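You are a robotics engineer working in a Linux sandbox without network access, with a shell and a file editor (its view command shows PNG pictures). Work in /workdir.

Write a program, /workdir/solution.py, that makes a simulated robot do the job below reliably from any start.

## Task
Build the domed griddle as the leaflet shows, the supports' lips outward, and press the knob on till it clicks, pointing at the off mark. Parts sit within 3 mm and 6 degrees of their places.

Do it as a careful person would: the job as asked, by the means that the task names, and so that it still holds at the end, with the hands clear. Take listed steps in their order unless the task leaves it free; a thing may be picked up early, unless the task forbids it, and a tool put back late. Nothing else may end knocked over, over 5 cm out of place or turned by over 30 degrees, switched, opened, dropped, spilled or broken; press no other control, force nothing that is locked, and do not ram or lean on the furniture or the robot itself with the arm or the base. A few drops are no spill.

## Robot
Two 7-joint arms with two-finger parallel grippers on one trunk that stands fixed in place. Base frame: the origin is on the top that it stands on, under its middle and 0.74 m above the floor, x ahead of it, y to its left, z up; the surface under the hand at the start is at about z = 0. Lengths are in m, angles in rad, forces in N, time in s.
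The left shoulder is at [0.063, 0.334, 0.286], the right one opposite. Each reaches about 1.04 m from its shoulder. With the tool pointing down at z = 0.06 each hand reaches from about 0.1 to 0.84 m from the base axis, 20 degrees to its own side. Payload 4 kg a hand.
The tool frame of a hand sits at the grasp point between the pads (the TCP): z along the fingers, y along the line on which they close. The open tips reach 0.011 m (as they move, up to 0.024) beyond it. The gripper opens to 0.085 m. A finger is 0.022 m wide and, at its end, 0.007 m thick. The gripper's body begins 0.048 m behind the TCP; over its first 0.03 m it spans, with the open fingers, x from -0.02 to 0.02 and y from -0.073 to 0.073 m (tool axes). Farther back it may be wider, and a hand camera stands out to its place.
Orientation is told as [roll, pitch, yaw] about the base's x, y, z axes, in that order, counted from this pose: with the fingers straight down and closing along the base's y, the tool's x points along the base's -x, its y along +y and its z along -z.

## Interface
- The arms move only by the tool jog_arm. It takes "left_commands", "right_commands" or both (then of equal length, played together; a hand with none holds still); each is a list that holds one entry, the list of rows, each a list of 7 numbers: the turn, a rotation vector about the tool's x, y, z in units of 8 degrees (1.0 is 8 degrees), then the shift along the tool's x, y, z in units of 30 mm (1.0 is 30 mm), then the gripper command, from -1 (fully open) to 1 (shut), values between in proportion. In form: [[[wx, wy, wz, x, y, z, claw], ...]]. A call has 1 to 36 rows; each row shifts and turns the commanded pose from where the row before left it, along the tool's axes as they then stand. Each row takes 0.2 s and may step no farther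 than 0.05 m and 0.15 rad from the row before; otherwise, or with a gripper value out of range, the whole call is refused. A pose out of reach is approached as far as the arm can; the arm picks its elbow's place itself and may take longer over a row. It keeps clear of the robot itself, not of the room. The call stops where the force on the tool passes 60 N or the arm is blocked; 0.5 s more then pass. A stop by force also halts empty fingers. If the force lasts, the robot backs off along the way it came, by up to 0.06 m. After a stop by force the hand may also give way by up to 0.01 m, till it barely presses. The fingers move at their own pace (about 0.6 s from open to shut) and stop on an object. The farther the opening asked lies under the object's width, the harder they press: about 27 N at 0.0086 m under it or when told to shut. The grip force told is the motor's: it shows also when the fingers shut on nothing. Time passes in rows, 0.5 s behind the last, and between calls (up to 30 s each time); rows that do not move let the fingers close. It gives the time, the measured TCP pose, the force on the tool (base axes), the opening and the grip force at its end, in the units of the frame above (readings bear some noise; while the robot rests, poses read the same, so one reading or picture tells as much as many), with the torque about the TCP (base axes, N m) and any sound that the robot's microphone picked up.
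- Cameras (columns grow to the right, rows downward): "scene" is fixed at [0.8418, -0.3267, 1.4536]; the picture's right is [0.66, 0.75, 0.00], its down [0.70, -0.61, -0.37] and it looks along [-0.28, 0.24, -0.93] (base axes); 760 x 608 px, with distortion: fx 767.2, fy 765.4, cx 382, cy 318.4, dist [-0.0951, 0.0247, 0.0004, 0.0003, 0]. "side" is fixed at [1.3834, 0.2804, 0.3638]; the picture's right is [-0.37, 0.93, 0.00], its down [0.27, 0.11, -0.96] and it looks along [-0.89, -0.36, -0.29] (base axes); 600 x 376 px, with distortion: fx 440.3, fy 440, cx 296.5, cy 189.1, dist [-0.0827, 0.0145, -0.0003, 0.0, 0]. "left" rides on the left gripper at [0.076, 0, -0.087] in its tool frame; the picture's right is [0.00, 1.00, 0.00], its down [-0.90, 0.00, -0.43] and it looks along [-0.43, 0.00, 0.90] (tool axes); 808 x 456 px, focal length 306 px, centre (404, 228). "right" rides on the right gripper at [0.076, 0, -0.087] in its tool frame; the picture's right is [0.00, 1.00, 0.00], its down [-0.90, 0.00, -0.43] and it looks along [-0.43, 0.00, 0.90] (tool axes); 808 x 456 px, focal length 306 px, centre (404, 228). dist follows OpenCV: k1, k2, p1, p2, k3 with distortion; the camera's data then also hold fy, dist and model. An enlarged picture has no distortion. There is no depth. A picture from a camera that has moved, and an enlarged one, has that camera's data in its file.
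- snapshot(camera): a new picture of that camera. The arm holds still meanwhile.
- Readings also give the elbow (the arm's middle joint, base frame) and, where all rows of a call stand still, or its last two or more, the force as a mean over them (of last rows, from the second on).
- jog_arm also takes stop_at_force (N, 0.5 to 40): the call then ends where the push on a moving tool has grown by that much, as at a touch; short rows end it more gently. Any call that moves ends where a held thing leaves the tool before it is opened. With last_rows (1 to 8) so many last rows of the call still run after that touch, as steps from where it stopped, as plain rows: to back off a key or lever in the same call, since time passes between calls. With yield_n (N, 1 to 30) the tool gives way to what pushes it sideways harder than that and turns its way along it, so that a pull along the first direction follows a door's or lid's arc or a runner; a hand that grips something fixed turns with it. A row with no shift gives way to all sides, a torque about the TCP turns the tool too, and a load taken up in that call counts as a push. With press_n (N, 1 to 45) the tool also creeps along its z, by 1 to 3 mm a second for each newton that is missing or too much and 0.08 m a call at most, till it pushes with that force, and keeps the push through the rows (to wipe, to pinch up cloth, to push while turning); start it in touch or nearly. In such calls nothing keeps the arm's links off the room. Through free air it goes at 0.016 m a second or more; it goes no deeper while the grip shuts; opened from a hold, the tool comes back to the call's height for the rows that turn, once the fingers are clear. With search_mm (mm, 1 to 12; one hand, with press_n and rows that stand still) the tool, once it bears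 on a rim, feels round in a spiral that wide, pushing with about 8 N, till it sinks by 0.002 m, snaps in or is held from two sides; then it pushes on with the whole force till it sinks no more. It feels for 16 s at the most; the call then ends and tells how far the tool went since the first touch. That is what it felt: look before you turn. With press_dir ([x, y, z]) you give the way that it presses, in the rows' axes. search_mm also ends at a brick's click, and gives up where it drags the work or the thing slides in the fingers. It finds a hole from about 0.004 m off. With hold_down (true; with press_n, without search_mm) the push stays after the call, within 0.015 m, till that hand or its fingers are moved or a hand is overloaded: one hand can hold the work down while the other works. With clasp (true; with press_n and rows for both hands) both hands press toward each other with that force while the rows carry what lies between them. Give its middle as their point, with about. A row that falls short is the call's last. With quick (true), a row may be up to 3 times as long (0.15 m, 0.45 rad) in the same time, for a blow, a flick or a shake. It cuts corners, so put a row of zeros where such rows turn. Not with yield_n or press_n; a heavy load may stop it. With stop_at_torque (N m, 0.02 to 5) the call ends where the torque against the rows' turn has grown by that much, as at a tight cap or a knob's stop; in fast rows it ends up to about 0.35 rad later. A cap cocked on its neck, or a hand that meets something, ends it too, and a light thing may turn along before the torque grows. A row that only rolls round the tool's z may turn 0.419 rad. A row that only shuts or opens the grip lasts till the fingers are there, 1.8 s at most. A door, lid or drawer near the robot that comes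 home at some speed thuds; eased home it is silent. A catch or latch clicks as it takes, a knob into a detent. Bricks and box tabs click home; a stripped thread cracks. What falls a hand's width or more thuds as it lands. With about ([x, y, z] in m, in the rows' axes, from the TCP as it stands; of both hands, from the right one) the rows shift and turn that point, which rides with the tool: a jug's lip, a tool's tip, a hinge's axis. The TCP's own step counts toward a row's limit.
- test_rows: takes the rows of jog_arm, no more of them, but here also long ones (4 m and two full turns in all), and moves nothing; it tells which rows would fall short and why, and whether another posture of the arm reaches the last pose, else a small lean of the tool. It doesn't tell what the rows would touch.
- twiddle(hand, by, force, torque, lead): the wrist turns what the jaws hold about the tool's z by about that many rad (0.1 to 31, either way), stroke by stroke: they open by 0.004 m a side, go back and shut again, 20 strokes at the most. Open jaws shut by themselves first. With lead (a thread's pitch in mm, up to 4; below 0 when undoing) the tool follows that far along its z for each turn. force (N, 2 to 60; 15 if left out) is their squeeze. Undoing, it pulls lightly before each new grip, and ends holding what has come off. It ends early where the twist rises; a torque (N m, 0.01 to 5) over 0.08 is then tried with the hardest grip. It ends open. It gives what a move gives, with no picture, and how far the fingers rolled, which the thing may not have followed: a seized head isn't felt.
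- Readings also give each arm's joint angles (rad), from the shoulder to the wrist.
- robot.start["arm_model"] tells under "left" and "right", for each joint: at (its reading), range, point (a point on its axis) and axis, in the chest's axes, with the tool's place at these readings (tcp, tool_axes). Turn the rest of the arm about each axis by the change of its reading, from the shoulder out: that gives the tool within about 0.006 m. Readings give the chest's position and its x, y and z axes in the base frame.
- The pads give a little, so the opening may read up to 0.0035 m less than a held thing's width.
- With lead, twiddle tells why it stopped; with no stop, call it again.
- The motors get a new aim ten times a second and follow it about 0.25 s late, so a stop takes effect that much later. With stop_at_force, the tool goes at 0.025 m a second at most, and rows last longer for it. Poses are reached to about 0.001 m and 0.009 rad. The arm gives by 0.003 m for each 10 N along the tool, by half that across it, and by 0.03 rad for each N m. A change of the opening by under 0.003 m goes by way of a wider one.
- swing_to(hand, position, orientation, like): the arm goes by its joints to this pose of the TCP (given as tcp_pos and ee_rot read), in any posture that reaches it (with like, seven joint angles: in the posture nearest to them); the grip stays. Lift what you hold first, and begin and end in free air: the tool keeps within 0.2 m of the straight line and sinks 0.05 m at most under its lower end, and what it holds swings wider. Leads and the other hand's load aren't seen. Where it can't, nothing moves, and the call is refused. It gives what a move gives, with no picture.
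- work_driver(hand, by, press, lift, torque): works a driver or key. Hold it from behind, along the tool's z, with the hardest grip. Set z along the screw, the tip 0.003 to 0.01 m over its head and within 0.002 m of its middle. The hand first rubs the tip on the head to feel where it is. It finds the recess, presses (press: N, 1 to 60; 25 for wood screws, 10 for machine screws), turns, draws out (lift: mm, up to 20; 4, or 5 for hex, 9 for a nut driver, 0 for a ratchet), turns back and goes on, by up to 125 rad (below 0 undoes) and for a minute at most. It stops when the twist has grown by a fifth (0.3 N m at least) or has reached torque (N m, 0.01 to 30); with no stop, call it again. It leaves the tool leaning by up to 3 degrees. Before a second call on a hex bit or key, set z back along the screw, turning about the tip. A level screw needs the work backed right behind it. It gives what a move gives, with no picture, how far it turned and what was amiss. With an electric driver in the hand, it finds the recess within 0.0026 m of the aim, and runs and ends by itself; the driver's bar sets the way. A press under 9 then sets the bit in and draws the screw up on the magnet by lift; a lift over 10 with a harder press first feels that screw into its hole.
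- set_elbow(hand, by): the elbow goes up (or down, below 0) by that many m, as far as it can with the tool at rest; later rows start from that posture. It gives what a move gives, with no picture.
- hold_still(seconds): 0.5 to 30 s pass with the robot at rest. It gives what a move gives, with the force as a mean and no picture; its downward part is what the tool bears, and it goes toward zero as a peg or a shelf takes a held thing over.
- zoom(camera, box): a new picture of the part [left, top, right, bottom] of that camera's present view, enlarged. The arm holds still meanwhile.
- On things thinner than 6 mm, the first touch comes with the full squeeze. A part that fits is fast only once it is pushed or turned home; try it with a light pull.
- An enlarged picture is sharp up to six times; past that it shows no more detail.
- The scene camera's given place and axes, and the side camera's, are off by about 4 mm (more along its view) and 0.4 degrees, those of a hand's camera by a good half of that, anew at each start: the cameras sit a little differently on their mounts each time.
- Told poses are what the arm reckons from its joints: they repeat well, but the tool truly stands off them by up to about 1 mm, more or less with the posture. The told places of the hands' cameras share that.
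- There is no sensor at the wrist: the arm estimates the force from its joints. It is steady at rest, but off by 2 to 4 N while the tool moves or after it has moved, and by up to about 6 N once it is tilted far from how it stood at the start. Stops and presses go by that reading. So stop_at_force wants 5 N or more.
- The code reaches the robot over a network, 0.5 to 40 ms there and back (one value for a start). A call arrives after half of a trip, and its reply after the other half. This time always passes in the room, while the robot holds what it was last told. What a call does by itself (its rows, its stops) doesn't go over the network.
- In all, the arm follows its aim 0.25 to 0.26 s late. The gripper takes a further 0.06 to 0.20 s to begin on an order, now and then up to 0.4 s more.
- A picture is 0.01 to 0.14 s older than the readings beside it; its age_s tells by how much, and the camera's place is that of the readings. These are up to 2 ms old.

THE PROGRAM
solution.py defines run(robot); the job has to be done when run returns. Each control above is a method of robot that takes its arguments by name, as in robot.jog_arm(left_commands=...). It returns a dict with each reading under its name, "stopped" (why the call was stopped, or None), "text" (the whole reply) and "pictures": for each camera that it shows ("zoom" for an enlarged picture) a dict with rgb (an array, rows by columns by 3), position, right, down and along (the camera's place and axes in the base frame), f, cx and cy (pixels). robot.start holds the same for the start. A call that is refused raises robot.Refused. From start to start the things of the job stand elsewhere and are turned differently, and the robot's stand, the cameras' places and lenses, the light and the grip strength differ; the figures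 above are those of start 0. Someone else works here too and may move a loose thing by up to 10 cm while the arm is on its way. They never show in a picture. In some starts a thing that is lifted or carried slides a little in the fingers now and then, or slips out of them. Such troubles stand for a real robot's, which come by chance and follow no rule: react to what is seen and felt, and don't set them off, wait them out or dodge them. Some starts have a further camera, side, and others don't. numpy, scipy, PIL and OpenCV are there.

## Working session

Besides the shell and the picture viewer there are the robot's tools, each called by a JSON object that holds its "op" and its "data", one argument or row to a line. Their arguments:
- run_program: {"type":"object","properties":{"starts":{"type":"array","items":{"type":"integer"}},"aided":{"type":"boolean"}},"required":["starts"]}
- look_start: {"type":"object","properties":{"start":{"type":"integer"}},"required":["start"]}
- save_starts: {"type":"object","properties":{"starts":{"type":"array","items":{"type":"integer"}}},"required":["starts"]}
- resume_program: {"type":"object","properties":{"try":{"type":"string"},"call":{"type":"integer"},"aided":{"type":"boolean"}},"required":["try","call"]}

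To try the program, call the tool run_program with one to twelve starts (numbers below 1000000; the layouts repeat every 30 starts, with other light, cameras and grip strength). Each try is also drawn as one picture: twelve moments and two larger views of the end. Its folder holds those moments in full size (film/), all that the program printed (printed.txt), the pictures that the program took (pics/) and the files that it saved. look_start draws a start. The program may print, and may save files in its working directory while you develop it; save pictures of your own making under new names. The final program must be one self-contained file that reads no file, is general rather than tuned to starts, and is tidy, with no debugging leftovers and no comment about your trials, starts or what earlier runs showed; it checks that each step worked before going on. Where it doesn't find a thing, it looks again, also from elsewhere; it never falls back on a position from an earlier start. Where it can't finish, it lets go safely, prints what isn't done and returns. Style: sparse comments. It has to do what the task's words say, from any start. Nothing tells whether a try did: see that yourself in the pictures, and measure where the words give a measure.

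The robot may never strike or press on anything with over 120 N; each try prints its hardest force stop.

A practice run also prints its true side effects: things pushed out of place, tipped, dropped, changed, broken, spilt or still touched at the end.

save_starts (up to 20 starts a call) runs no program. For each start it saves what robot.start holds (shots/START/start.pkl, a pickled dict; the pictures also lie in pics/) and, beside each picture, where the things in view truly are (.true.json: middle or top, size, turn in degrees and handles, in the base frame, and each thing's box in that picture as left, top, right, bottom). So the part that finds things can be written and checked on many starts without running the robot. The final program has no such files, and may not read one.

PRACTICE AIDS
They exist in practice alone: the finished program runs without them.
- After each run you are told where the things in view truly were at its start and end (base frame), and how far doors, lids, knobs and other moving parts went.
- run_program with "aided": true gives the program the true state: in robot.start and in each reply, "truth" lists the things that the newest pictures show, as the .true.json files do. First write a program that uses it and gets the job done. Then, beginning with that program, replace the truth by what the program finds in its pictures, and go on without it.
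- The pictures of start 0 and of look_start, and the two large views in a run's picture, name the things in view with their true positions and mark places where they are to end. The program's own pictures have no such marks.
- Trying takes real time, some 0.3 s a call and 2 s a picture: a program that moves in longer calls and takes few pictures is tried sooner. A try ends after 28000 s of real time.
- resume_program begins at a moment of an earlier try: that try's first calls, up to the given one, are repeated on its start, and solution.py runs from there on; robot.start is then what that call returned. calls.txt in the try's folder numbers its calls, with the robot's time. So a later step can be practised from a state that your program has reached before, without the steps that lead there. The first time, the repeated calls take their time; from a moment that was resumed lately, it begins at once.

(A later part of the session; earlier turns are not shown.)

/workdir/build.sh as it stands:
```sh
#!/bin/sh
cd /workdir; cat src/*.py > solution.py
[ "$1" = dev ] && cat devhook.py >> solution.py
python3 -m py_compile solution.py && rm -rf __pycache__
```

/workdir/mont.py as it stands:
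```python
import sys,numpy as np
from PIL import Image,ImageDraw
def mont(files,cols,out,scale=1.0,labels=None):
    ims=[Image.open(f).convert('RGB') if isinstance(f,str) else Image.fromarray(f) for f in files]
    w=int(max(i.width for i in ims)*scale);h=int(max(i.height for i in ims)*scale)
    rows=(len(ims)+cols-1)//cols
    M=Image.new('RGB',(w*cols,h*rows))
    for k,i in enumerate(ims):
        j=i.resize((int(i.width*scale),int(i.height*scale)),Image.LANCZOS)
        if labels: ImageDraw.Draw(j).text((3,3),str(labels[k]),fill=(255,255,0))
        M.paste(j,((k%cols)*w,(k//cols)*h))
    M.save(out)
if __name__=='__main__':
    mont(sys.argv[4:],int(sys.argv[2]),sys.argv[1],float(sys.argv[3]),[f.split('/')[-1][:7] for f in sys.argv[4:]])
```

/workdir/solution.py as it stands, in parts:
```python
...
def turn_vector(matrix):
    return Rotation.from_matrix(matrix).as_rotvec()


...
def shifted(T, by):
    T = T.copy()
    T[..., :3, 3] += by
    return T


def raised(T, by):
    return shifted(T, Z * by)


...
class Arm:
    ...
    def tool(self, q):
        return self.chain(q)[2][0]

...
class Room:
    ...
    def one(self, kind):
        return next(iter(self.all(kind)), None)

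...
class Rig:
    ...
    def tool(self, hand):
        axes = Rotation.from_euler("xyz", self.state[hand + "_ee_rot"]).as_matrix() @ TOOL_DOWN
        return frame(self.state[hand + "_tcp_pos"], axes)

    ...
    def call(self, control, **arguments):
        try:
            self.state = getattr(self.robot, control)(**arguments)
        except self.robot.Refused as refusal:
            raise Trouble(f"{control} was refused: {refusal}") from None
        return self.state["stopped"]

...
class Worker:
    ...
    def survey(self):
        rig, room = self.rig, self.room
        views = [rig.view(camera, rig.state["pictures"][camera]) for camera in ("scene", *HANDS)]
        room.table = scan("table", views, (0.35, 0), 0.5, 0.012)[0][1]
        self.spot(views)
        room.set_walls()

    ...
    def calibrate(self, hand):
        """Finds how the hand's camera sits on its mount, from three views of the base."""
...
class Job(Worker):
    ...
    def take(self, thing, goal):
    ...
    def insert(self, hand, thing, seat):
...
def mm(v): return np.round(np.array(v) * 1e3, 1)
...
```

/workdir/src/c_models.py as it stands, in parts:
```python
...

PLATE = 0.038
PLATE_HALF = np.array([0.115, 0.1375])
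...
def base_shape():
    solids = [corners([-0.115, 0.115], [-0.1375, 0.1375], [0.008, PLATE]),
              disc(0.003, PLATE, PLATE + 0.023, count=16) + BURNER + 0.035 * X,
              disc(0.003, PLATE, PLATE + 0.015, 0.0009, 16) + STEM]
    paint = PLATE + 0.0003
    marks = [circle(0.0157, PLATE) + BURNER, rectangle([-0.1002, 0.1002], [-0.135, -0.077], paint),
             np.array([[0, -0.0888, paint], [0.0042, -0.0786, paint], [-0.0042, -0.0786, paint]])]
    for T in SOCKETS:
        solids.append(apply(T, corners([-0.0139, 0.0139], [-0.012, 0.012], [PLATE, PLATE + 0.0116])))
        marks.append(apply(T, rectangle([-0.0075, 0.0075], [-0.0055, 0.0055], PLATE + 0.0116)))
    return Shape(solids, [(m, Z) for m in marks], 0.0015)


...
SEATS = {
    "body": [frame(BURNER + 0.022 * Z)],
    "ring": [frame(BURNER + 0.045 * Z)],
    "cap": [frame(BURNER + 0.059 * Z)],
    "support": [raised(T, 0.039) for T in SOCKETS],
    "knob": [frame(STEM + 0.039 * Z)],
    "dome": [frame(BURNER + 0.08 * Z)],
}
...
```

```bash
cd /workdir && cut -c1-210 runs/011_start12/log.txt | head -120
```

```text
[  0    0.0] spot 
      base [488. -12.   0.] yaw26.9 up[0. 0. 1.] ERR[3.  2.  0.5] dyaw-2.1 tilt0
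      dome [864.  -17.5  -0. ] yaw-1.7 up[0. 0. 1.] ERR[ 2.   4.4 -0.7] dyaw-179.7 tilt0
      leaflet [ 576.5 -349.9    0. ] yaw-175.6 up[ 0. -0.  1.] ERR[ 1.5 -0.1 -0.5] dyaw0.4 tilt0
      rack [ 221. -181.    0.] yaw0.2 up[0. 0. 1.]
      ring [158. -60.   0.] yaw0.0 up[0. 0. 1.] ERR[11.  1.  0.] dyaw117.0 tilt0
      support [ 114. -244.    0.] yaw0.0 up[0. 0. 1.] ERR[ 6.   5.  -0.1] dyaw105.0 tilt0
      support [ 330. -240.    0.] yaw0.0 up[0. 0. 1.] ERR[ 2.   2.  -0.1] dyaw128.0 tilt0
      support [ 222. -180.    0.] yaw0.0 up[0. 0. 1.] ERR[ 2.   5.  -5.1] dyaw0.0 tilt0
      cap [ 250. -316.    0.] yaw0.0 up[0. 0. 1.] ERR[ 2.  -2.  -0.5] dyaw-104.0 tilt0
      body [234.  44.   0.] yaw0.0 up[0. 0. 1.] ERR[8.9 5.  0. ] dyaw30.0 tilt0
      knob [270. -84.   0.] yaw0.0 up[0. 0. 1.] ERR[ 5.   1.  -0.7] dyaw68.0 tilt0 2.1s
[  0    0.0] > take body
[  0    0.0] plan_move body left c1.8 w0.0518 lean0 q[ 1.02  0.36 -0.    2.15  0.    0.63  2.64] 0.7s
[  0    0.0] route left 1 0.0s
[  1    0.0]   . swing_to 0 {} l [509.3   1.2 204.8] F[ 0.2 -0.3 -0.2] g0.0851 dq0.044  
[  2    5.2] route left 1 0.0s
[  3    5.2]   . swing_to 0 {} l [461.8  -3.6 205.4] F[ 0.2 -0.2 -1.2] g0.0851 dq0.008  
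[  4   11.2] route left 1 0.0s
[  5   11.2]   . swing_to 0 {} l [497.9 -42.4 204.9] F[-0.2  1.7  0.1] g0.0851 dq0.014  
[  6   17.1] calibrate left [-2.3 -2.2  0.5] [-0.0669  0.0485 -0.005 ] share0.89 [484.7 -14.1   0. ] yaw29.2 up[0. 0. 1.]  ERR[-0.3 -0.1  0.5] dyaw0.2 tilt0
[  6   17.1] > study body
[  6   17.1] route right 1 0.0s
[  6   17.1] route right 1 0.0s
[  7   17.1]   . swing_to 0 {} r [ 349.8 -252.4  450.4] F[-0.8 -1.5  0.4] g0.0851 dq0.138  
[  7   25.2] route left 1 0.0s
[  7   25.2] route left 1 0.0s
[  8   25.2]   . swing_to 0 {} l [239.9  42.3 136.7] F[1.8 0.8 0.5] g0.0851 dq0.006  
[  9   28.4] examine body True col0.47 edg0.64 [226.6  42.5  -0. ] yaw-29.5 up[-0.  0.  1.] ERR[ 0.6  0.1 -0. ] dyaw0.5 tilt0 0.2s
[  9   28.4] examine knob False col0.25 edg0.46 [270.9 -69.4  16.5] yaw-26.3 up[ 0.  1. -0.] ERR[1.4 6.4 5.5] dyaw41.7 tilt0 0.1s
[  9   28.4] plan_move body right c1.7 w0.0518 lean0 q[ 1.15  0.49 -0.    1.92  0.    0.73 -2.45] 0.7s
[  9   28.4] route right 1 0.0s
[ 10   28.4]   . swing_to 0 {} r [522.3  -9.5 204.4] F[ 0.4 -2.   2.3] g0.0851 dq0.024  
[ 11   32.1] route right 1 0.0s
[ 12   32.1]   . swing_to 0 {} r [464.8  11.3 205.3] F[ 0.2 -1.4 -0.1] g0.0851 dq0.019  
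[ 13   37.8] route right 1 0.0s
[ 14   37.8]   . swing_to 0 {} r [476.7 -41.  205.2] F[ 3.8 -1.3  0.4] g0.0851 dq0.006  
[ 15   44.0] calibrate right [ 2.  -2.7  3. ] [ 0.0073 -0.0314  0.0114] share0.90 [484.5 -13.9   0. ] yaw29.3 up[0. 0. 1.]  ERR[-0.5  0.1  0.5] dyaw0.3 tilt0
[ 16   44.0]   . jog_arm 1 {} r [476.7 -40.9 205.1] F[ 3.5 -1.3  0.1] g0.0652   right joints allow a turn about the tool's z of: [5.061, -2.443]
[ 16   45.7] route left 1 0.0s
[ 16   45.7] route left 1 0.0s
[ 17   45.7]   . swing_to 0 {} l [360.  329.9 300.2] F[ 0.9 -0.1 -0.3] g0.0851 dq0.129  
[ 17   49.1] route right 1 0.0s
[ 18   49.1]   . swing_to 0 {} r [226.6  42.7 114.7] F[ 1.4 -0.5 -0.4] g0.0652 dq0.024  
[ 19   61.1] examine body True col0.52 edg0.77 [226.4  41.4  -0.1] yaw-30.0 up[-0. -0.  1.] ERR[ 0.4 -1.  -0.1] dyaw0.0 tilt0 0.2s
[ 20   61.1]   . jog_arm 1 {} r [226.2  41.3 114.8] F[ 0.3 -0.3  0.6] g0.0652   right joints allow a turn about the tool's z of: [1.396, -6.283]
[ 21   62.1]   . jog_arm 16 {'stop_at_force': 7} r [226.   41.1  40.2] F[0.3 0.1 1.5] g0.0652   right joints allow a turn about the tool's z of: [1.571, -6.283]
[ 21   65.8] settle [-0.4 -0.3  0.3] [ 0.12  0.25 -0.04] 0.0s
[ 22   65.8]   . jog_arm 1 {} r [226.3  41.1  40.3] F[-0.4 -0.8  0.7] g0.0521   right joints allow a turn about the tool's z of: [1.571, -6.283]
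[ 23   67.9]   . jog_arm 6 {} r [226.5  41.3 115.2] F[-1.5 -0.4 -1.5] g0.0521   right joints allow a turn about the tool's z of: [1.396, -6.283]
[ 23   69.6] route right 1 0.0s
[ 24   69.6]   . swing_to 0 {} r [473.6   5.7 150.3] F[ 0.3  1.4 -0.4] g0.0521 dq0.006  
[ 25   74.6] measure_base [485.  -13.9   0. ] yaw29.3 up[-0. -0.  1.] ERR[-0.   0.1  0.5] dyaw0.3 tilt0 share0.85 0.1s
[ 26   74.6]   . jog_arm 2 {} r [474.1   6.2 102.7] F[ 0.7 -0.1 -0.9] g0.0521   right joints allow a turn about the tool's z of: [2.793, -4.712]
[ 28   75.7] in_hand body 0.833600640296936 x[-0.4  0.3  1.2] [ 0.1  0.2  0.  -0.5] ERR[ 0.7 -0.6 -0.5] dyaw-1.0 tilt0 0.1s
[ 28   75.7] measure_base [484.7 -14.2   0. ] yaw29.3 up[-0. -0.  1.] ERR[-0.3 -0.1  0.5] dyaw0.3 tilt0 share0.86 0.1s
[ 29   75.7]   . jog_arm 1 {} r [474.    5.5  95.8] F[ 0.   0.5 -0.5] g0.0521   right joints allow a turn about the tool's z of: [2.793, -4.712]
[ 30   76.8]   . jog_arm 1 {} r [474.1   5.6  96.1] F[ 0.7 -1.2  0.9] g0.0521   right joints allow a turn about the tool's z of: [2.793, -4.712]
[ 30   77.5] settle [-0.1 -0.1 -0. ] [ 0.23  0.18 -0.04] 0.0s
[ 31   77.5]   . jog_arm 19 {'stop_at_force': 7} r [474.5   5.4  64. ] F[ 0.4 -0.3  3.1] g0.0521  STOP stopped in row 19 (right hand): the force on the tool changed by as much as was asked; the commanded pose n
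[ 32   82.0]   . jog_arm 1 {} r [474.4   5.4  63.9] F[ 1.6 -0.3  1.5] g0.0619   right joints allow a turn about the tool's z of: [2.793, -4.712]
[ 33   83.2]   . jog_arm 7 {} r [474.4   5.5 140.3] F[ 1.2  0.1 -1. ] g0.0619   right joints allow a turn about the tool's z of: [2.793, -4.712]
[ 34   85.1] insert body off [ 0.1 -0.3  1.5] yaw0.1 up[-0.  0.  1.] share0.75 ERR[ 0.  -0.4 -0.6] dyaw-0.6 tilt0 0.8s
[ 34   85.1] > take ring
[ 34   85.1] plan_move ring left c1.5 w0.0554 lean0 q[ 1.32  0.48 -0.    1.94  0.    0.73 -1.85] 0.9s
[ 34   85.1] > study ring
[ 34   85.1] route right 1 0.0s
[ 34   85.1] route right 1 0.0s
[ 35   85.1]   . swing_to 0 {} r [ 465.9 -221.9  330.5] F[ 1.  -0.2  0.2] g0.0619 dq0.015  
[ 35   88.9] route left 1 0.0s
[ 35   88.9] route left 1 0.0s
[ 36   88.9]   . swing_to 0 {} l [156.6 -59.5 130.9] F[ 2.3 -1.2  0.2] g0.0851 dq0.009  
[ 37   92.7] examine ring True col0.45 edg0.75 [148.  -62.1   0. ] yaw0.2 up[-0.  0.  1.] ERR[ 1.  -1.1  0. ] dyaw117.2 tilt0 0.1s
[ 37   92.7] examine knob True col0.44 edg0.58 [264.3 -85.1  20.6] yaw0.0 up[-0.  0. -1.] ERR[-0.7 -0.1 -0.7] dyaw68.0 tilt0 0.1s
[ 37   92.7] plan_move ring left c1.5 w0.0554 lean10 q[ 1.31  0.59  0.01  1.74 -0.06  0.98 -0.23] 0.9s
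[ 38   92.7]   . jog_arm 1 {} l [156.8 -59.1 131.1] F[ 1.6 -0.1 -0.2] g0.0683   left joints allow a turn about the tool's z of: [4.887, -3.142]
[ 38   94.9] route left 1 0.0s
[ 39   94.9]   . swing_to 0 {} l [151.3 -68.5 114.3] F[ 0.6 -0.8  0.5] g0.0683 dq0.021  
[ 40   96.7] examine ring True col0.52 edg0.75 [147.3 -62.7   0.1] yaw0.3 up[-0.  0.  1.] ERR[ 0.3 -1.7  0.1] dyaw117.3 tilt0 0.1s
[ 41   96.7]   . jog_arm 1 {} l [151.8 -69.1 115.6] F[ 1.   0.5 -0.7] g0.0683   left joints allow a turn about the tool's z of: [4.363, -3.316]
[ 42   97.6]   . jog_arm 19 {'stop_at_force': 7} l [148.1 -65.5  29.6] F[ 1.1 -0.8  0.4] g0.0683   left joints allow a turn about the tool's z of: [4.363, -2.967]
[ 43  101.9]   . jog_arm 1 {} l [149.  -64.8  29.3] F[ 0.4 -1.1 -0.9] g0.0683   left joints allow a turn about the tool's z of: [4.363, -3.142]
[ 43  102.6] settle [ 0.5  0.1 -0.3] [ 0.09 -0.14  0.17] 0.0s
[ 44  102.6]   . jog_arm 1 {} l [148.9 -64.9  29.3] F[ 1.1 -0.6 -0.5] g0.0549   left joints allow a turn about the tool's z of: [4.363, -3.142]
[ 45  104.0]   . jog_arm 7 {} l [150.9 -69.6 115.1] F[ 1.4 -0.4 -1.9] g0.0549   left joints allow a turn about the tool's z of: [4.363, -3.316]
[ 45  106.0] route right 1 0.0s
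[ 45  106.0] route right 1 0.0s
[ 46  106.0]   . swing_to 0 {} r [ 359.8 -330.3  450.1] F[ 1.1 -1.3  0.7] g0.0619 dq0.131  
[ 46  107.8] route left 1 0.0s
[ 47  107.8]   . swing_to 0 {} l [479.7   4.2 150.1] F[-0.8 -0.4 -0.6] g0.0549 dq0.003  
[ 48  110.2] measure_base [484.9 -14.3   0.1] yaw29.2 up[-0. -0.  1.] ERR[-0.1 -0.3  0.6] dyaw0.2 tilt0 share0.77 0.1s
[ 49  110.2]   . jog_arm 2 {} l [476.9   4.3  95.6] F[-0.2 -0.4 -2.6] g0.0549   left joints allow a turn about the tool's z of: [4.014, -3.316]
[ 51  111.3] in_hand ring 0.6865934729576111 x[-0.3 -0.   1. ] [ 0.1 -0.9 -0.   0. ] ERR[ 1.  -0.9 -0.9] dyaw117.4 tilt0 0.0s
[ 51  111.3] measure_base [484.9 -14.4   0.4] yaw29.2 up[-0.  0.  1.] ERR[-0.  -0.4  0.9] dyaw0.2 tilt0 share0.80 0.1s
[ 52  111.3]   . jog_arm 1 {} l [475.9   4.3  89.4] F[-0.2 -1.2 -1.5] g0.0549   left joints allow a turn about the tool's z of: [4.014, -3.316]
[ 53  112.4]   . jog_arm 1 {} l [476.9   5.4  88.6] F[-0.1 -1.2 -1.7] g0.0549   left joints allow a turn about the tool's z of: [4.014, -3.316]
[ 54  113.1]   . jog_arm 1 {} l [476.6   3.6  88. ] F[-0.9 -0.3 -2.7] g0.0549   left joints allow a turn about the tool's z of: [4.014, -3.316]
[ 54  113.8] settle [-0.  -0.8 -0.9] [ 0.07 -0.04 -0.12] 0.0s
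[ 55  113.8]   . jog_arm 9 {'stop_at_force': 7} l [477.3   4.5  77.5] F[-0.5  0.   0.8] g0.0549  STOP stopped in row 9 (left hand): the force on the tool changed by as much as was asked; the commanded pose now 
[ 56  116.3]   . jog_arm 1 {} l [477.3   4.5  77.4] F[-0.4 -0.9  0.1] g0.0655   left joints allow a turn about the tool's z of: [4.014, -3.316]
[ 57  117.3]   . jog_arm 6 {} l [479.9   4.2 140. ] F[ 0.  -1.5 -0.6] g0.0655   left joints allow a turn about the tool's z of: [4.014, -3.316]
[ 58  119.0] insert ring off [ 0.6 -0.5  2.7] yaw14.5 up[-0.    0.01  1.  ] share0.74 ERR[ 0.9 -0.9  0.1] dyaw116.6 tilt0 0.9s
[ 58  119.0] > take cap
[ 58  119.0] plan_move cap left c1.5 w0.0556 lean10 q[ 1.33  0.91 -0.01  1.07  0.11  1.02 -0.6 ] 0.9s
[ 58  119.0] > study cap
[ 58  119.0] route right 1 0.0s
[ 58  119.0] route right 1 0.0s
[ 59  119.0]   . swing_to 0 {} r [ 479.9 -329.8  330.1] F[ 0.4 -0.3  0.5] g0.0619 dq0.025  
[ 59  122.0] route left 1 0.0s
[ 59  122.0] route left 1 0.0s
[ 60  122.0]   . swing_to 0 {} l [ 247.9 -315.9  128.2] F[ 1.8 -0.2 -0.8] g0.0655 dq0.003  
[ 61  125.5] examine support True col0.69 edg0.67 [ 327.7 -243.4   -0. ] yaw-126.4 up[0. 0. 1.] ERR[-0.3 -1.4 -0.2] dyaw1.6 tilt0 0.2s
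[ 61  125.5] examine cap True col0.79 edg0.65 [ 248.3 -314.3    0. ] yaw-0.3 up[-0. -0.  1.] ERR[ 0.3 -0.3 -0.5] dyaw-104.3 tilt0 0.1s
[ 61  125.5] plan_move cap left c1.5 w0.0556 lean0 q[ 1.28  1.05 -0.    0.75 -0.    1.34 -2.06] 0.9s
[ 62  125.5]   . jog_arm 1 {} l [ 248.3 -315.7  128.6] F[ 1.3  0.4 -0.8] g0.0689   left joints allow a turn about the tool's z of: [4.538, -1.92]
[ 62  128.1] route right 2 0.1s
[ 62  128.1] route right 2 0.1s
[ 63  128.1]   . swing_to 0 {} r [ 494.9 -252.1  351.2] F[ 1.  -0.3 -1.5] g0.0619 dq0.041  
[ 64  129.5]   . swing_to 0 {} r [ 465.6 -220.9  330.4] F[ 1.5 -1.5  0.2] g0.0619 dq0.003  
[ 64  130.5] route left 2 0.1s
```

```bash
cd /workdir && grep -h -E "insert|examine|in_hand|calibrate" runs/011_start12/log.txt | cut -c1-170 | tail -42; grep -h -E "examine|calibrate" runs/011_start2/log.txt | cut -c1-170; ls runs/011_start2
```

```text
[  6   17.1] calibrate left [-2.3 -2.2  0.5] [-0.0669  0.0485 -0.005 ] share0.89 [484.7 -14.1   0. ] yaw29.2 up[0. 0. 1.]  ERR[-0.3 -0.1  0.5] dyaw0.2 tilt0
[  9   28.4] examine body True col0.47 edg0.64 [226.6  42.5  -0. ] yaw-29.5 up[-0.  0.  1.] ERR[ 0.6  0.1 -0. ] dyaw0.5 tilt0 0.2s
[  9   28.4] examine knob False col0.25 edg0.46 [270.9 -69.4  16.5] yaw-26.3 up[ 0.  1. -0.] ERR[1.4 6.4 5.5] dyaw41.7 tilt0 0.1s
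[ 15   44.0] calibrate right [ 2.  -2.7  3. ] [ 0.0073 -0.0314  0.0114] share0.90 [484.5 -13.9   0. ] yaw29.3 up[0. 0. 1.]  ERR[-0.5  0.1  0.5] dyaw0.3 tilt0
[ 19   61.1] examine body True col0.52 edg0.77 [226.4  41.4  -0.1] yaw-30.0 up[-0. -0.  1.] ERR[ 0.4 -1.  -0.1] dyaw0.0 tilt0 0.2s
[ 28   75.7] in_hand body 0.833600640296936 x[-0.4  0.3  1.2] [ 0.1  0.2  0.  -0.5] ERR[ 0.7 -0.6 -0.5] dyaw-1.0 tilt0 0.1s
[ 34   85.1] insert body off [ 0.1 -0.3  1.5] yaw0.1 up[-0.  0.  1.] share0.75 ERR[ 0.  -0.4 -0.6] dyaw-0.6 tilt0 0.8s
[ 37   92.7] examine ring True col0.45 edg0.75 [148.  -62.1   0. ] yaw0.2 up[-0.  0.  1.] ERR[ 1.  -1.1  0. ] dyaw117.2 tilt0 0.1s
[ 37   92.7] examine knob True col0.44 edg0.58 [264.3 -85.1  20.6] yaw0.0 up[-0.  0. -1.] ERR[-0.7 -0.1 -0.7] dyaw68.0 tilt0 0.1s
[ 40   96.7] examine ring True col0.52 edg0.75 [147.3 -62.7   0.1] yaw0.3 up[-0.  0.  1.] ERR[ 0.3 -1.7  0.1] dyaw117.3 tilt0 0.1s
[ 51  111.3] in_hand ring 0.6865934729576111 x[-0.3 -0.   1. ] [ 0.1 -0.9 -0.   0. ] ERR[ 1.  -0.9 -0.9] dyaw117.4 tilt0 0.0s
[ 58  119.0] insert ring off [ 0.6 -0.5  2.7] yaw14.5 up[-0.    0.01  1.  ] share0.74 ERR[ 0.9 -0.9  0.1] dyaw116.6 tilt0 0.9s
[ 61  125.5] examine support True col0.69 edg0.67 [ 327.7 -243.4   -0. ] yaw-126.4 up[0. 0. 1.] ERR[-0.3 -1.4 -0.2] dyaw1.6 tilt0 0.2s
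[ 61  125.5] examine cap True col0.79 edg0.65 [ 248.3 -314.3    0. ] yaw-0.3 up[-0. -0.  1.] ERR[ 0.3 -0.3 -0.5] dyaw-104.3 tilt0 0.1s
[ 67  134.2] examine cap True col0.75 edg0.82 [ 248.3 -313.6    0.1] yaw0.6 up[-0. -0.  1.] ERR[ 0.3  0.4 -0.4] dyaw-103.4 tilt0 0.1s
[ 79  158.0] in_hand cap 0.7442502975463867 x[0.1 0.  0.5] [-0.1  0.  -0.   0. ] ERR[ 0.7  1.3 -0.1] dyaw-104.8 tilt1 0.0s
[ 86  165.0] insert cap off [-0.1 -0.3  4. ] yaw-14.8 up[0. 0. 1.] share0.71 ERR[ 0.2  1.  -0.4] dyaw-103.6 tilt0 1.1s
[ 88  167.9] examine support True col0.59 edg0.75 [ 108.5 -248.8   -0. ] yaw-106.6 up[-0. -0.  1.] ERR[ 0.5  0.2 -0.2] dyaw-1.6 tilt0 0.2s
[ 92  173.4] examine support True col0.66 edg0.64 [ 108.5 -248.5   -0. ] yaw75.4 up[-0.  0.  1.] ERR[ 0.5  0.6 -0.2] dyaw-179.6 tilt0 0.2s
[ 96  176.3] examine support True col0.55 edg0.92 [ 108.4 -248.5    0. ] yaw-104.0 up[ 0. -0.  1.] ERR[ 0.5  0.6 -0.1] dyaw1.0 tilt0 0.2s
[100  179.1] examine support True col0.69 edg0.60 [ 108.  -248.4   -0. ] yaw75.7 up[-0.  0.  1.] ERR[ 0.   0.6 -0.2] dyaw-179.3 tilt0 0.2s
[103  181.3] examine support True col0.68 edg0.65 [ 108.1 -248.5   -0. ] yaw75.9 up[-0. -0.  1.] ERR[ 0.1  0.5 -0.2] dyaw-179.1 tilt0 0.2s
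[114  194.1] in_hand support 0.6303818225860596 x[ 1.3 -0.   0.9] [ 0.  -0.7 -0.1  0. ] ERR[-0.3  0.1 -0.4] dyaw-179.8 tilt0 0.0s
[121  201.9] insert support off [-0.1  0.3  1.8] yaw-0.0 up[0.   0.01 1.  ] share0.52 ERR[-0.2  0.4 -0.6] dyaw-179.9 tilt0 0.9s
[124  207.8] examine support True col0.84 edg0.60 [ 328.1 -242.9   -0. ] yaw-129.0 up[ 0. -0.  1.] ERR[ 0.1 -0.9 -0.2] dyaw-1.0 tilt0 0.2s
[124  207.8] examine support True col0.42 edg0.67 [ 212.2 -181.5    0. ] yaw69.3 up[ 0. -0.  1.] ERR[-7.8  3.5 -5.1] dyaw69.3 tilt0 0.1s
[128  212.2] examine support True col0.83 edg0.78 [ 328. -243.   -0.] yaw-127.8 up[-0.  0.  1.] ERR[-0.1 -1.  -0.2] dyaw0.2 tilt0 0.2s
[140  224.4] in_hand support 0.5821405053138733 x[-0.2  0.1 -0.7] [ 0.  -0.5 -0.1  0. ] ERR[ 1.7 -0.8  0.8] dyaw0.4 tilt0 0.0s
[147  231.9] insert support off [-0.1  0.8  2.3] yaw0.5 up[0. 0. 1.] share0.83 ERR[ 1.  -0.7  0.1] dyaw0.7 tilt0 0.8s
[149  234.3] examine support True col0.78 edg0.71 [ 219.9 -185.5    5. ] yaw0.1 up[0. 0. 1.] ERR[-0.1 -0.5 -0.2] dyaw0.1 tilt0 0.2s
[149  234.3] examine knob False col-0.22 edg0.28 [250.6 -91.7  16.5] yaw91.1 up[0. 1. 0.] ERR[-4.1 -6.6  5.5] dyaw159.1 tilt0 0.1s
[152  238.4] examine support True col0.87 edg0.63 [ 219.9 -183.5    0. ] yaw-0.0 up[-0.  0.  1.] ERR[-0.   1.5 -5.1] dyaw-0.0 tilt0 0.2s
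[155  240.3] examine support True col0.90 edg0.63 [ 219.8 -183.3    0. ] yaw0.0 up[-0.  0.  1.] ERR[-0.1  1.7 -5.1] dyaw0.0 tilt0 0.1s
[165  252.4] in_hand support 0.6438599228858948 x[-0.5  0.  -1.2] [ 0.   2.2  0.  -0. ] ERR[ 0.3  2.2 -4.5] dyaw0.3 tilt0 0.0s
[172  259.5] insert support off [-1.2 -1.1  2.4] yaw-1.4 up[-0. -0.  1.] share0.76 ERR[-0.4 -1.4  0.6] dyaw-1.1 tilt0 0.8s
[174  262.3] examine knob True col0.35 edg0.60 [263.3 -85.6  20.6] yaw75.0 up[ 0.  0. -1.] ERR[-1.7 -0.6 -0.7] dyaw143.0 tilt0 0.1s
[  6   17.3] calibrate left [0.4 0.5 2. ] [-0.1927 -0.0631  0.033 ] share0.85 [280.4 112.6   0. ] yaw-84.2 up[0. 0. 1.]  ERR[-0.6 -0.4  0.5] dyaw-0.2 tilt0
[  8   20.4] examine ring False col-0.05 edg0.29 [ 113.5 -132.5   27.7] yaw147.9 up[0. 1. 0.] ERR[17.3 -6.2 16.7] dyaw-27.1 tilt0 0.1s
[  8   20.4] examine body False col0.36 edg0.25 [ 181.7 -157.6   32. ] yaw90.8 up[ 0. -0. -1.] ERR[-5.4  0.3  0. ] dyaw-8.2 tilt0 0.2s
calls.txt
f008_001_ex_ring.jpg
f008_002_ex_body.jpg
film
film.png
log.txt
pics
printed.txt
solution.py
views.pkl
```

```bash
cd /workdir && ls runs/011_start12/*.jpg | wc -l; R=runs/011_start12; python3 mont.py v/a.png 3 0.8 runs/011_start2/f008_002* $R/f009*knob* $R/f019* $R/f028*held* $R/f037*knob* $R/f051*held* $R/f092* $R/f096* $R/f114*held* $R/f152* $R/f174* $R/f025*
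```

```text
40
```

View /workdir/v/a.png

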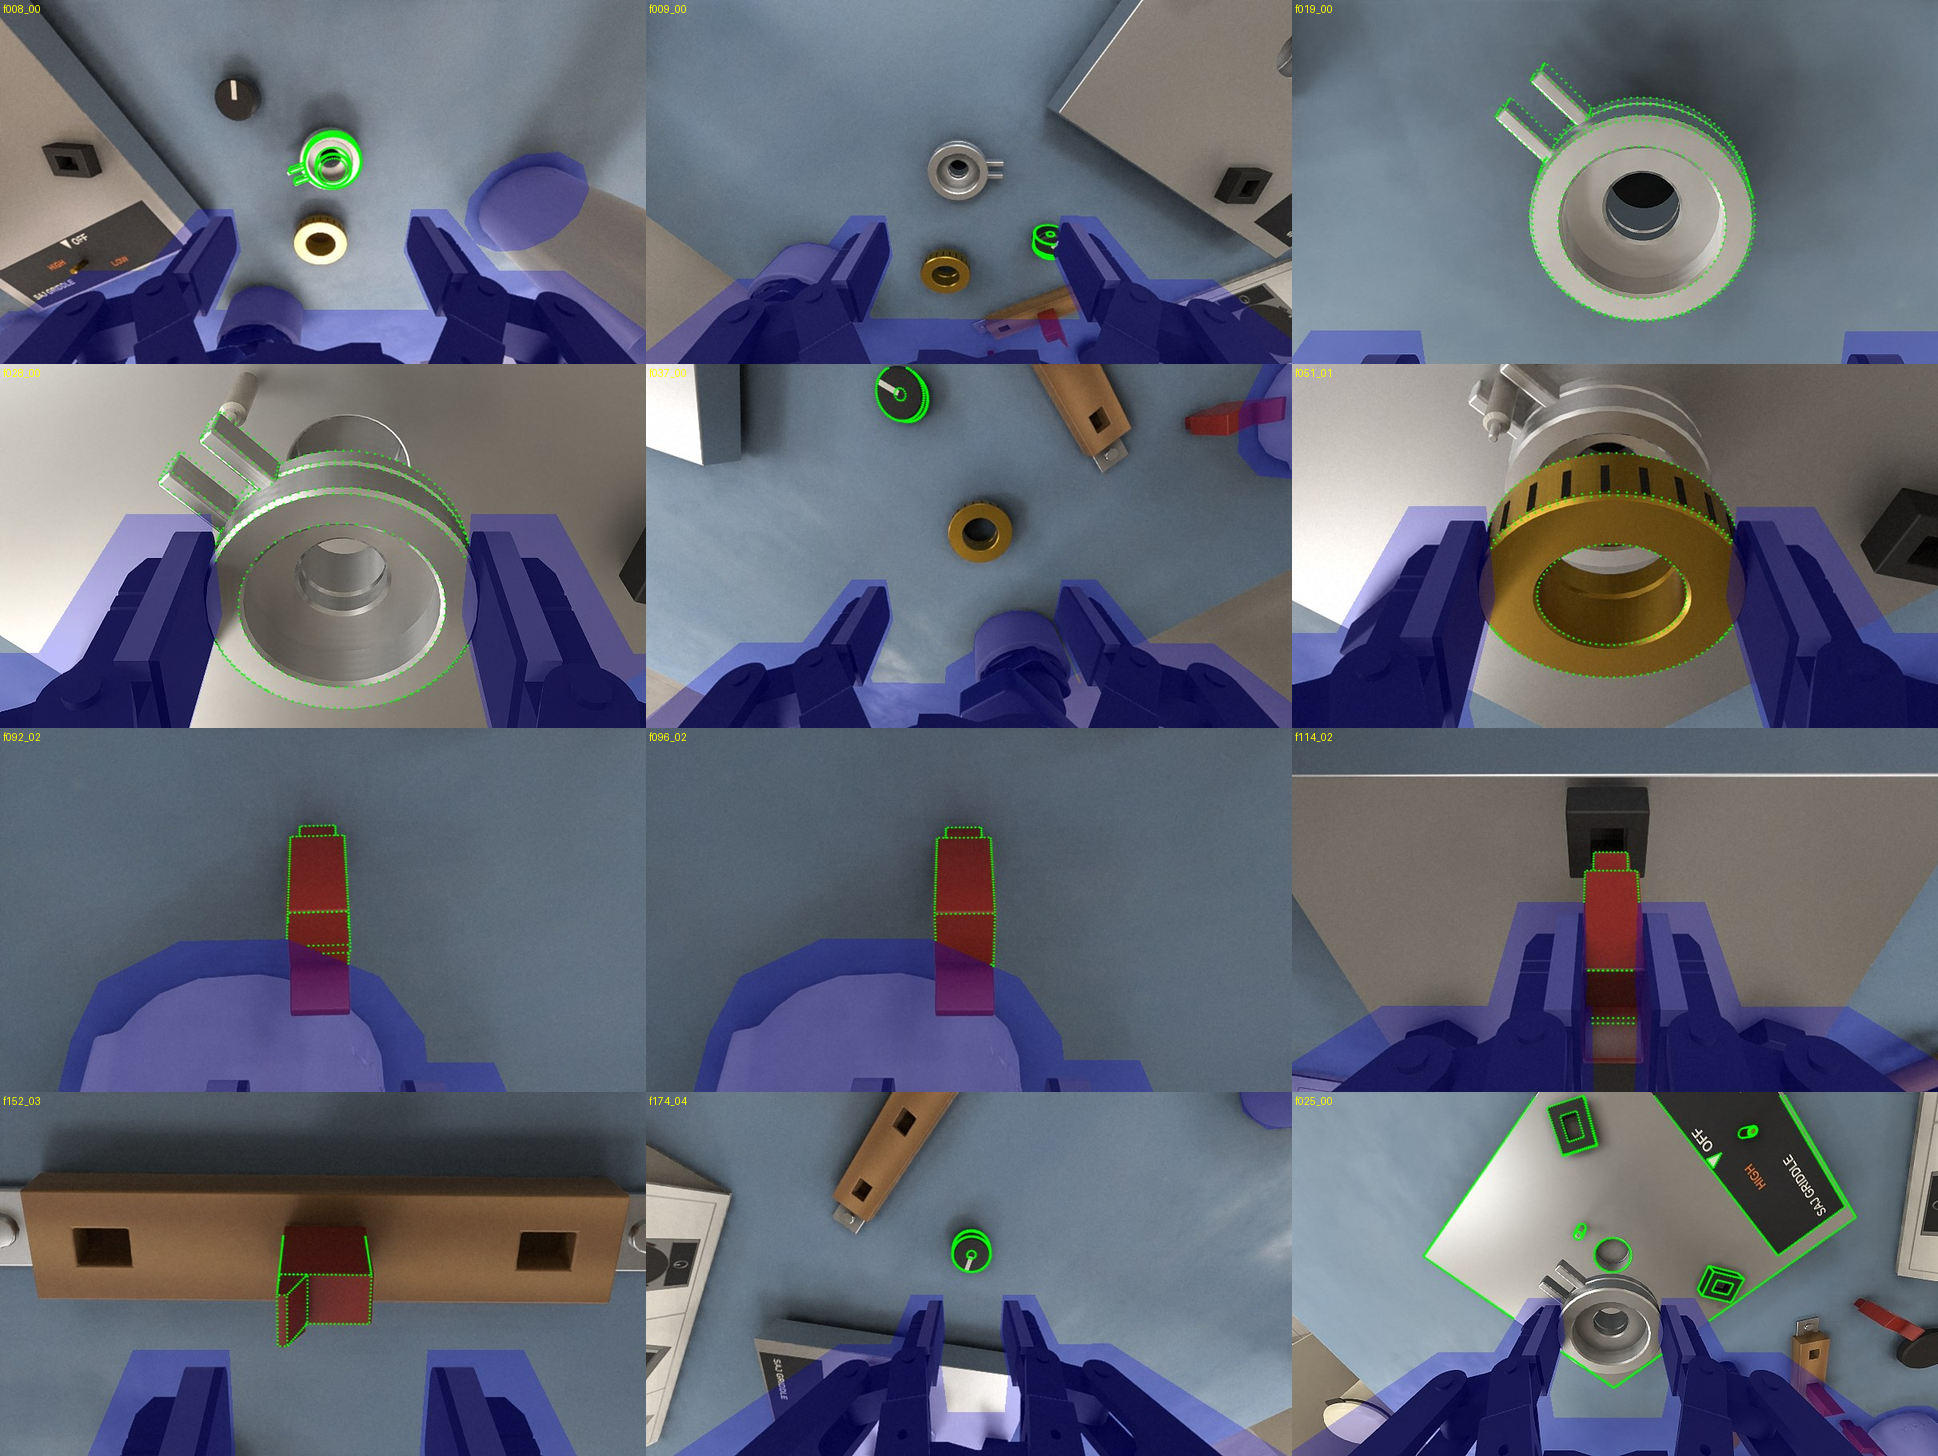

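```bash
cd /workdir && grep -m1 -A0 "STOP" runs/011_start12/log.txt | cut -c80-; python3 - <<'EOF'
s=open('/workdir/src/c_models.py').read()
s=s.replace("PLATE = 0.038","PLATE = 0.04").replace("BURNER + 0.022 * Z","BURNER + 0.024 * Z").replace("BURNER + 0.045 * Z","BURNER + 0.048 * Z").replace("BURNER + 0.059 * Z","BURNER + 0.0635 * Z").replace("raised(T, 0.039)","raised(T, 0.041)").replace("STEM + 0.039 * Z","STEM + 0.041 * Z").replace("BURNER + 0.08 * Z","BURNER + 0.0817 * Z").replace("[0.008, PLATE])","[0.01, PLATE])")
open('/workdir/src/c_models.py','w').write(s)
EOF
cat > exp.py <<'EOF'
def build(self):
    self.survey(); rig, room = self.rig, self.room
    h = "left"
    self.calibrate(h)
    T0 = rig.tool(h)
    def err(T): return f"{mm(rig.tool(h)[:3,3]-T[:3,3])} {np.round(np.degrees(turn_vector(rig.tool(h)[:3,:3] @ T[:3,:3].T)),2)}"
    def rel(d, still=0):
        S = rig.tool(h)[:3,:3].T @ np.array(d) / 0.03
        rig.call("jog_arm", left_commands=[[[0,0,0,*S.tolist(),-1]] + [[0,0,0,0,0,0,-1]]*still])
    rig.call("hold_still", seconds=1); print("rest", err(T0)); T = rig.tool(h)
    for d, still in (((0,0,-.04),0),((.001,0,0),0),((.0005,0,0),0),((-.0005,0,0),0),((0,.0003,0),0),((0,0,-.04),3),((.02,0,0),3),((0,.001,0),3),((0,-.0005,0),3)):
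        T = shifted(T, d); rel(d, still); o = f"{mm(d)} {still}: {err(T)}"
        for k in range(2): rig.call("hold_still", seconds=0.5); o += " > " + err(T)
        print(o)
    rests_ = rests
    globals()["rests"] = lambda k, at: [T for T in rests_(k, at) if T[2,2] > 0.5]
    thing = room.one("knob"); seat = SEATS["knob"][0]
    hand = self.take(thing, room.one("base").pose @ seat)
    self.insert(hand, thing, seat)
    print({k: v for k, v in rig.state.items() if not k.startswith(("left", "right", "chest", "pictures", "text"))})
Job.build = build
EOF
./build.sh dev; cat exp.py >> solution.py
```

```text
0.3  3.1] g0.0521  STOP stopped in row 19 (right hand): the force on the tool changed by as much as was asked; the commanded pose now lies on the row's line, as far along as the tool got 
```

{"op": "run_program", "data": {
  "starts": [12],
  "aided": true
}}

```text
start 12: the program ran to its end; ended at 59 s after 37 calls; force stops 0; side effects: none; picture: runs/012_start12/film.png
truly, at the start (base frame, m): griddle base middle [0.485, -0.014, 0.034], turned 29.0 degrees; burner body middle [0.232, 0.039, 0.016], turned -30.0 degrees; flame ring middle [0.147, -0.061, 0.011], turned -117.0 degrees; burner cap middle [0.248, -0.314, 0.009], turned 104.0 degrees; dome support middle [0.328, -0.242, 0.026], turned -128.0 degrees; dome support middle [0.22, -0.185, 0.031], turned 0.0 degrees; dome support middle [0.108, -0.249, 0.026], turned -105.0 degrees; griddle dome middle [0.862, -0.022, 0.028], turned 178.0 degrees; control knob middle [0.265, -0.085, 0.011], turned -68.0 degrees; leaflet middle [0.575, -0.35, 0.133], turned -176.0 degrees
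truly, at the end (base frame, m): griddle base middle [0.485, -0.014, 0.034], turned 29.0 degrees; burner body middle [0.232, 0.039, 0.016], turned -30.0 degrees; flame ring middle [0.147, -0.061, 0.011], turned -117.0 degrees; burner cap middle [0.248, -0.314, 0.009], turned 104.0 degrees; dome support middle [0.328, -0.242, 0.026], turned -128.0 degrees; dome support middle [0.22, -0.185, 0.031], turned 0.0 degrees; dome support middle [0.108, -0.249, 0.026], turned -105.0 degrees; griddle dome middle [0.862, -0.022, 0.028], turned 178.0 degrees; control knob middle [0.265, -0.085, 0.011], turned -68.0 degrees; leaflet middle [0.575, -0.35, 0.133], turned -176.0 degrees
rest [0.  0.  0.1] [0. 0. 0.]
[  0.   0. -40.] 0: [ 0.2 -0.8  0.6] [0. 0. 0.] > [ 0.  -0.6  0.2] [0. 0. 0.] > [ 0.  -0.6  0.1] [0. 0. 0.]
[1. 0. 0.] 0: [-0.1  0.1  0.3] [0. 0. 0.] > [-0.2  0.1  0.2] [0. 0. 0.] > [-0.2  0.1  0.2] [0. 0. 0.]
[0.5 0.  0. ] 0: [-0.7  0.1  0.2] [0. 0. 0.] > [-0.7  0.1  0.2] [0. 0. 0.] > [-0.7  0.1  0.2] [0. 0. 0.]
[-0.5  0.   0. ] 0: [-0.2  0.1  0.2] [0. 0. 0.] > [-0.2  0.1  0.2] [0. 0. 0.] > [-0.2  0.1  0.2] [0. 0. 0.]
[0.  0.3 0. ] 0: [-0.2 -0.2  0.2] [0. 0. 0.] > [-0.2 -0.2  0.2] [0. 0. 0.] > [-0.2 -0.2  0.2] [0. 0. 0.]
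[  0.   0. -40.] 3: [0.1 0.2 0.2] [0.25 0.06 0.51] > [0.2 0.1 0.2] [0.25 0.06 0.51] > [0.2 0.1 0.2] [0.25 0.06 0.51]
[20.  0.  0.] 3: [ 0.3 -0.   0.1] [ 0.23 -0.1   0.4 ] > [ 0.3 -0.1  0.1] [ 0.23 -0.1   0.4 ] > [ 0.3 -0.1  0.1] [ 0.23 -0.1   0.4 ]
[0. 1. 0.] 3: [-0.1 -0.   0.2] [ 0.23 -0.1   0.4 ] > [-0.2 -0.   0. ] [ 0.23 -0.1   0.4 ] > [-0.2 -0.   0.1] [ 0.23 -0.1   0.4 ]
[ 0.  -0.5  0. ] 3: [ 0.1 -0.3  0. ] [ 0.23 -0.1   0.4 ] > [ 0.1 -0.4  0.2] [ 0.23 -0.1   0.4 ] > [ 0.1 -0.3  0.1] [ 0.23 -0.1   0.4 ]
 take
    self.study(thing, hands[:1])
    ~~~~~~~~~~^^^^^^^^^^^^^^^^^^
  File "solution.py", line 1386, in g
    try: r = f(*a, **k)
             ~^^^^^^^^^
  File "solution.py", line 1241, in study
    hand = self.visit(thing.middle, 0.22, hands)
  File "solution.py", line 1138, in visit
    self.make_way(hand, q)
    ~~~~~~~~~~~~~^^^^^^^^^
  File "solution.py", line 1131, in make_way
    return self.travel(idle, q)
           ~~~~~~~~~~~^^^^^^^^^
  File "solution.py", line 1122, in travel
    raise Trouble(f"the {hand} arm has no free way")
<run_path>.Trouble: the right arm has no free way

calls 37 clock 59.4
```

```bash
cd /workdir && tail -32 runs/012_start12/log.txt | head -14 | cut -c1-200; grep calibrate runs/012_start12/log.txt
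```

```text
[ 37   59.4] ! study the right arm has no free way
[ 37   59.4] ! take the right arm has no free way
[ 37   59.4] Traceback (most recent call last):
  File "solution.py", line 1438, in run
    try: _run(Spy(robot))
         ~~~~^^^^^^^^^^^^
  File "solution.py", line 1342, in run
    Job(robot).build()
    ~~~~~~~~~~~~~~~~^^
  File "solution.py", line 1459, in build
    hand = self.take(thing, room.one("base").pose @ seat)
  File "solution.py", line 1386, in g
    try: r = f(*a, **k)
             ~^^^^^^^^^
[  6   15.9] calibrate left [-2.3 -1.3 -1.3] [-0.0614  0.0464  0.0152] share0.89 [484.7 -14.1   0. ] yaw29.2 up[0. 0. 1.]  ERR[-0.3 -0.1  2.5] dyaw0.2 tilt0
```

```bash
cd /workdir && grep -n -B14 "! study" runs/012_start12/log.txt | cut -c1-200; tail -5 runs/012_start12/calls.txt | cut -c1-400; grep -n "swing_to" runs/012_start12/calls.txt | tail -3 | cut -c1-300
```

```text
44-[ 31   40.6]   . hold_still 0 {'seconds': 0.5}   
45-[ 32   41.6]   . jog_arm 4 {} l [518.8 -41.1 127. ] F[ 0.2 -1.1 -1.1] g0.0851   left joints allow a turn about the tool's z of: [5.061, -2.094]
46-[ 33   42.9]   . hold_still 0 {'seconds': 0.5}   
47-[ 34   43.9]   . hold_still 0 {'seconds': 0.5}   
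48-[ 34   44.9] > take knob
49-[ 34   44.9] plan_move knob left c1.5 w0.033 lean0 q[ 1.1   0.58 -0.    1.73  0.    0.83 -1.1 ] 1.0s
50-[ 34   44.9] > study knob
51-[ 34   44.9] route right 1 0.0s
52-[ 34   44.9] route right 1 0.0s
53-[ 35   44.9]   . swing_to 0 {} r [ 360.  -329.9  449.6] F[-0.7  1.1  0.6] g0.0851 dq0.213  
54-[ 35   56.9] route right 1 0.0s
55-[ 36   56.9]   . swing_to 0 {} r [ 359.9 -330.   449.7] F[0.2 0.1 0.3] g0.0851 dq0.213  
56-[ 36   58.1] route right 1 0.0s
57-[ 37   58.1]   . swing_to 0 {} r [ 360.  -330.   449.7] F[ 0.  -0.2  0. ] g0.0851 dq0.213  
58:[ 37   59.4] ! study the right arm has no free way
33 43.9 s hold_still
34 44.9 s hold_still
35 56.9 s swing_to
36 58.1 s swing_to
37 59.4 s swing_to
35:35 56.9 s swing_to
36:36 58.1 s swing_to
37:37 59.4 s swing_to
```

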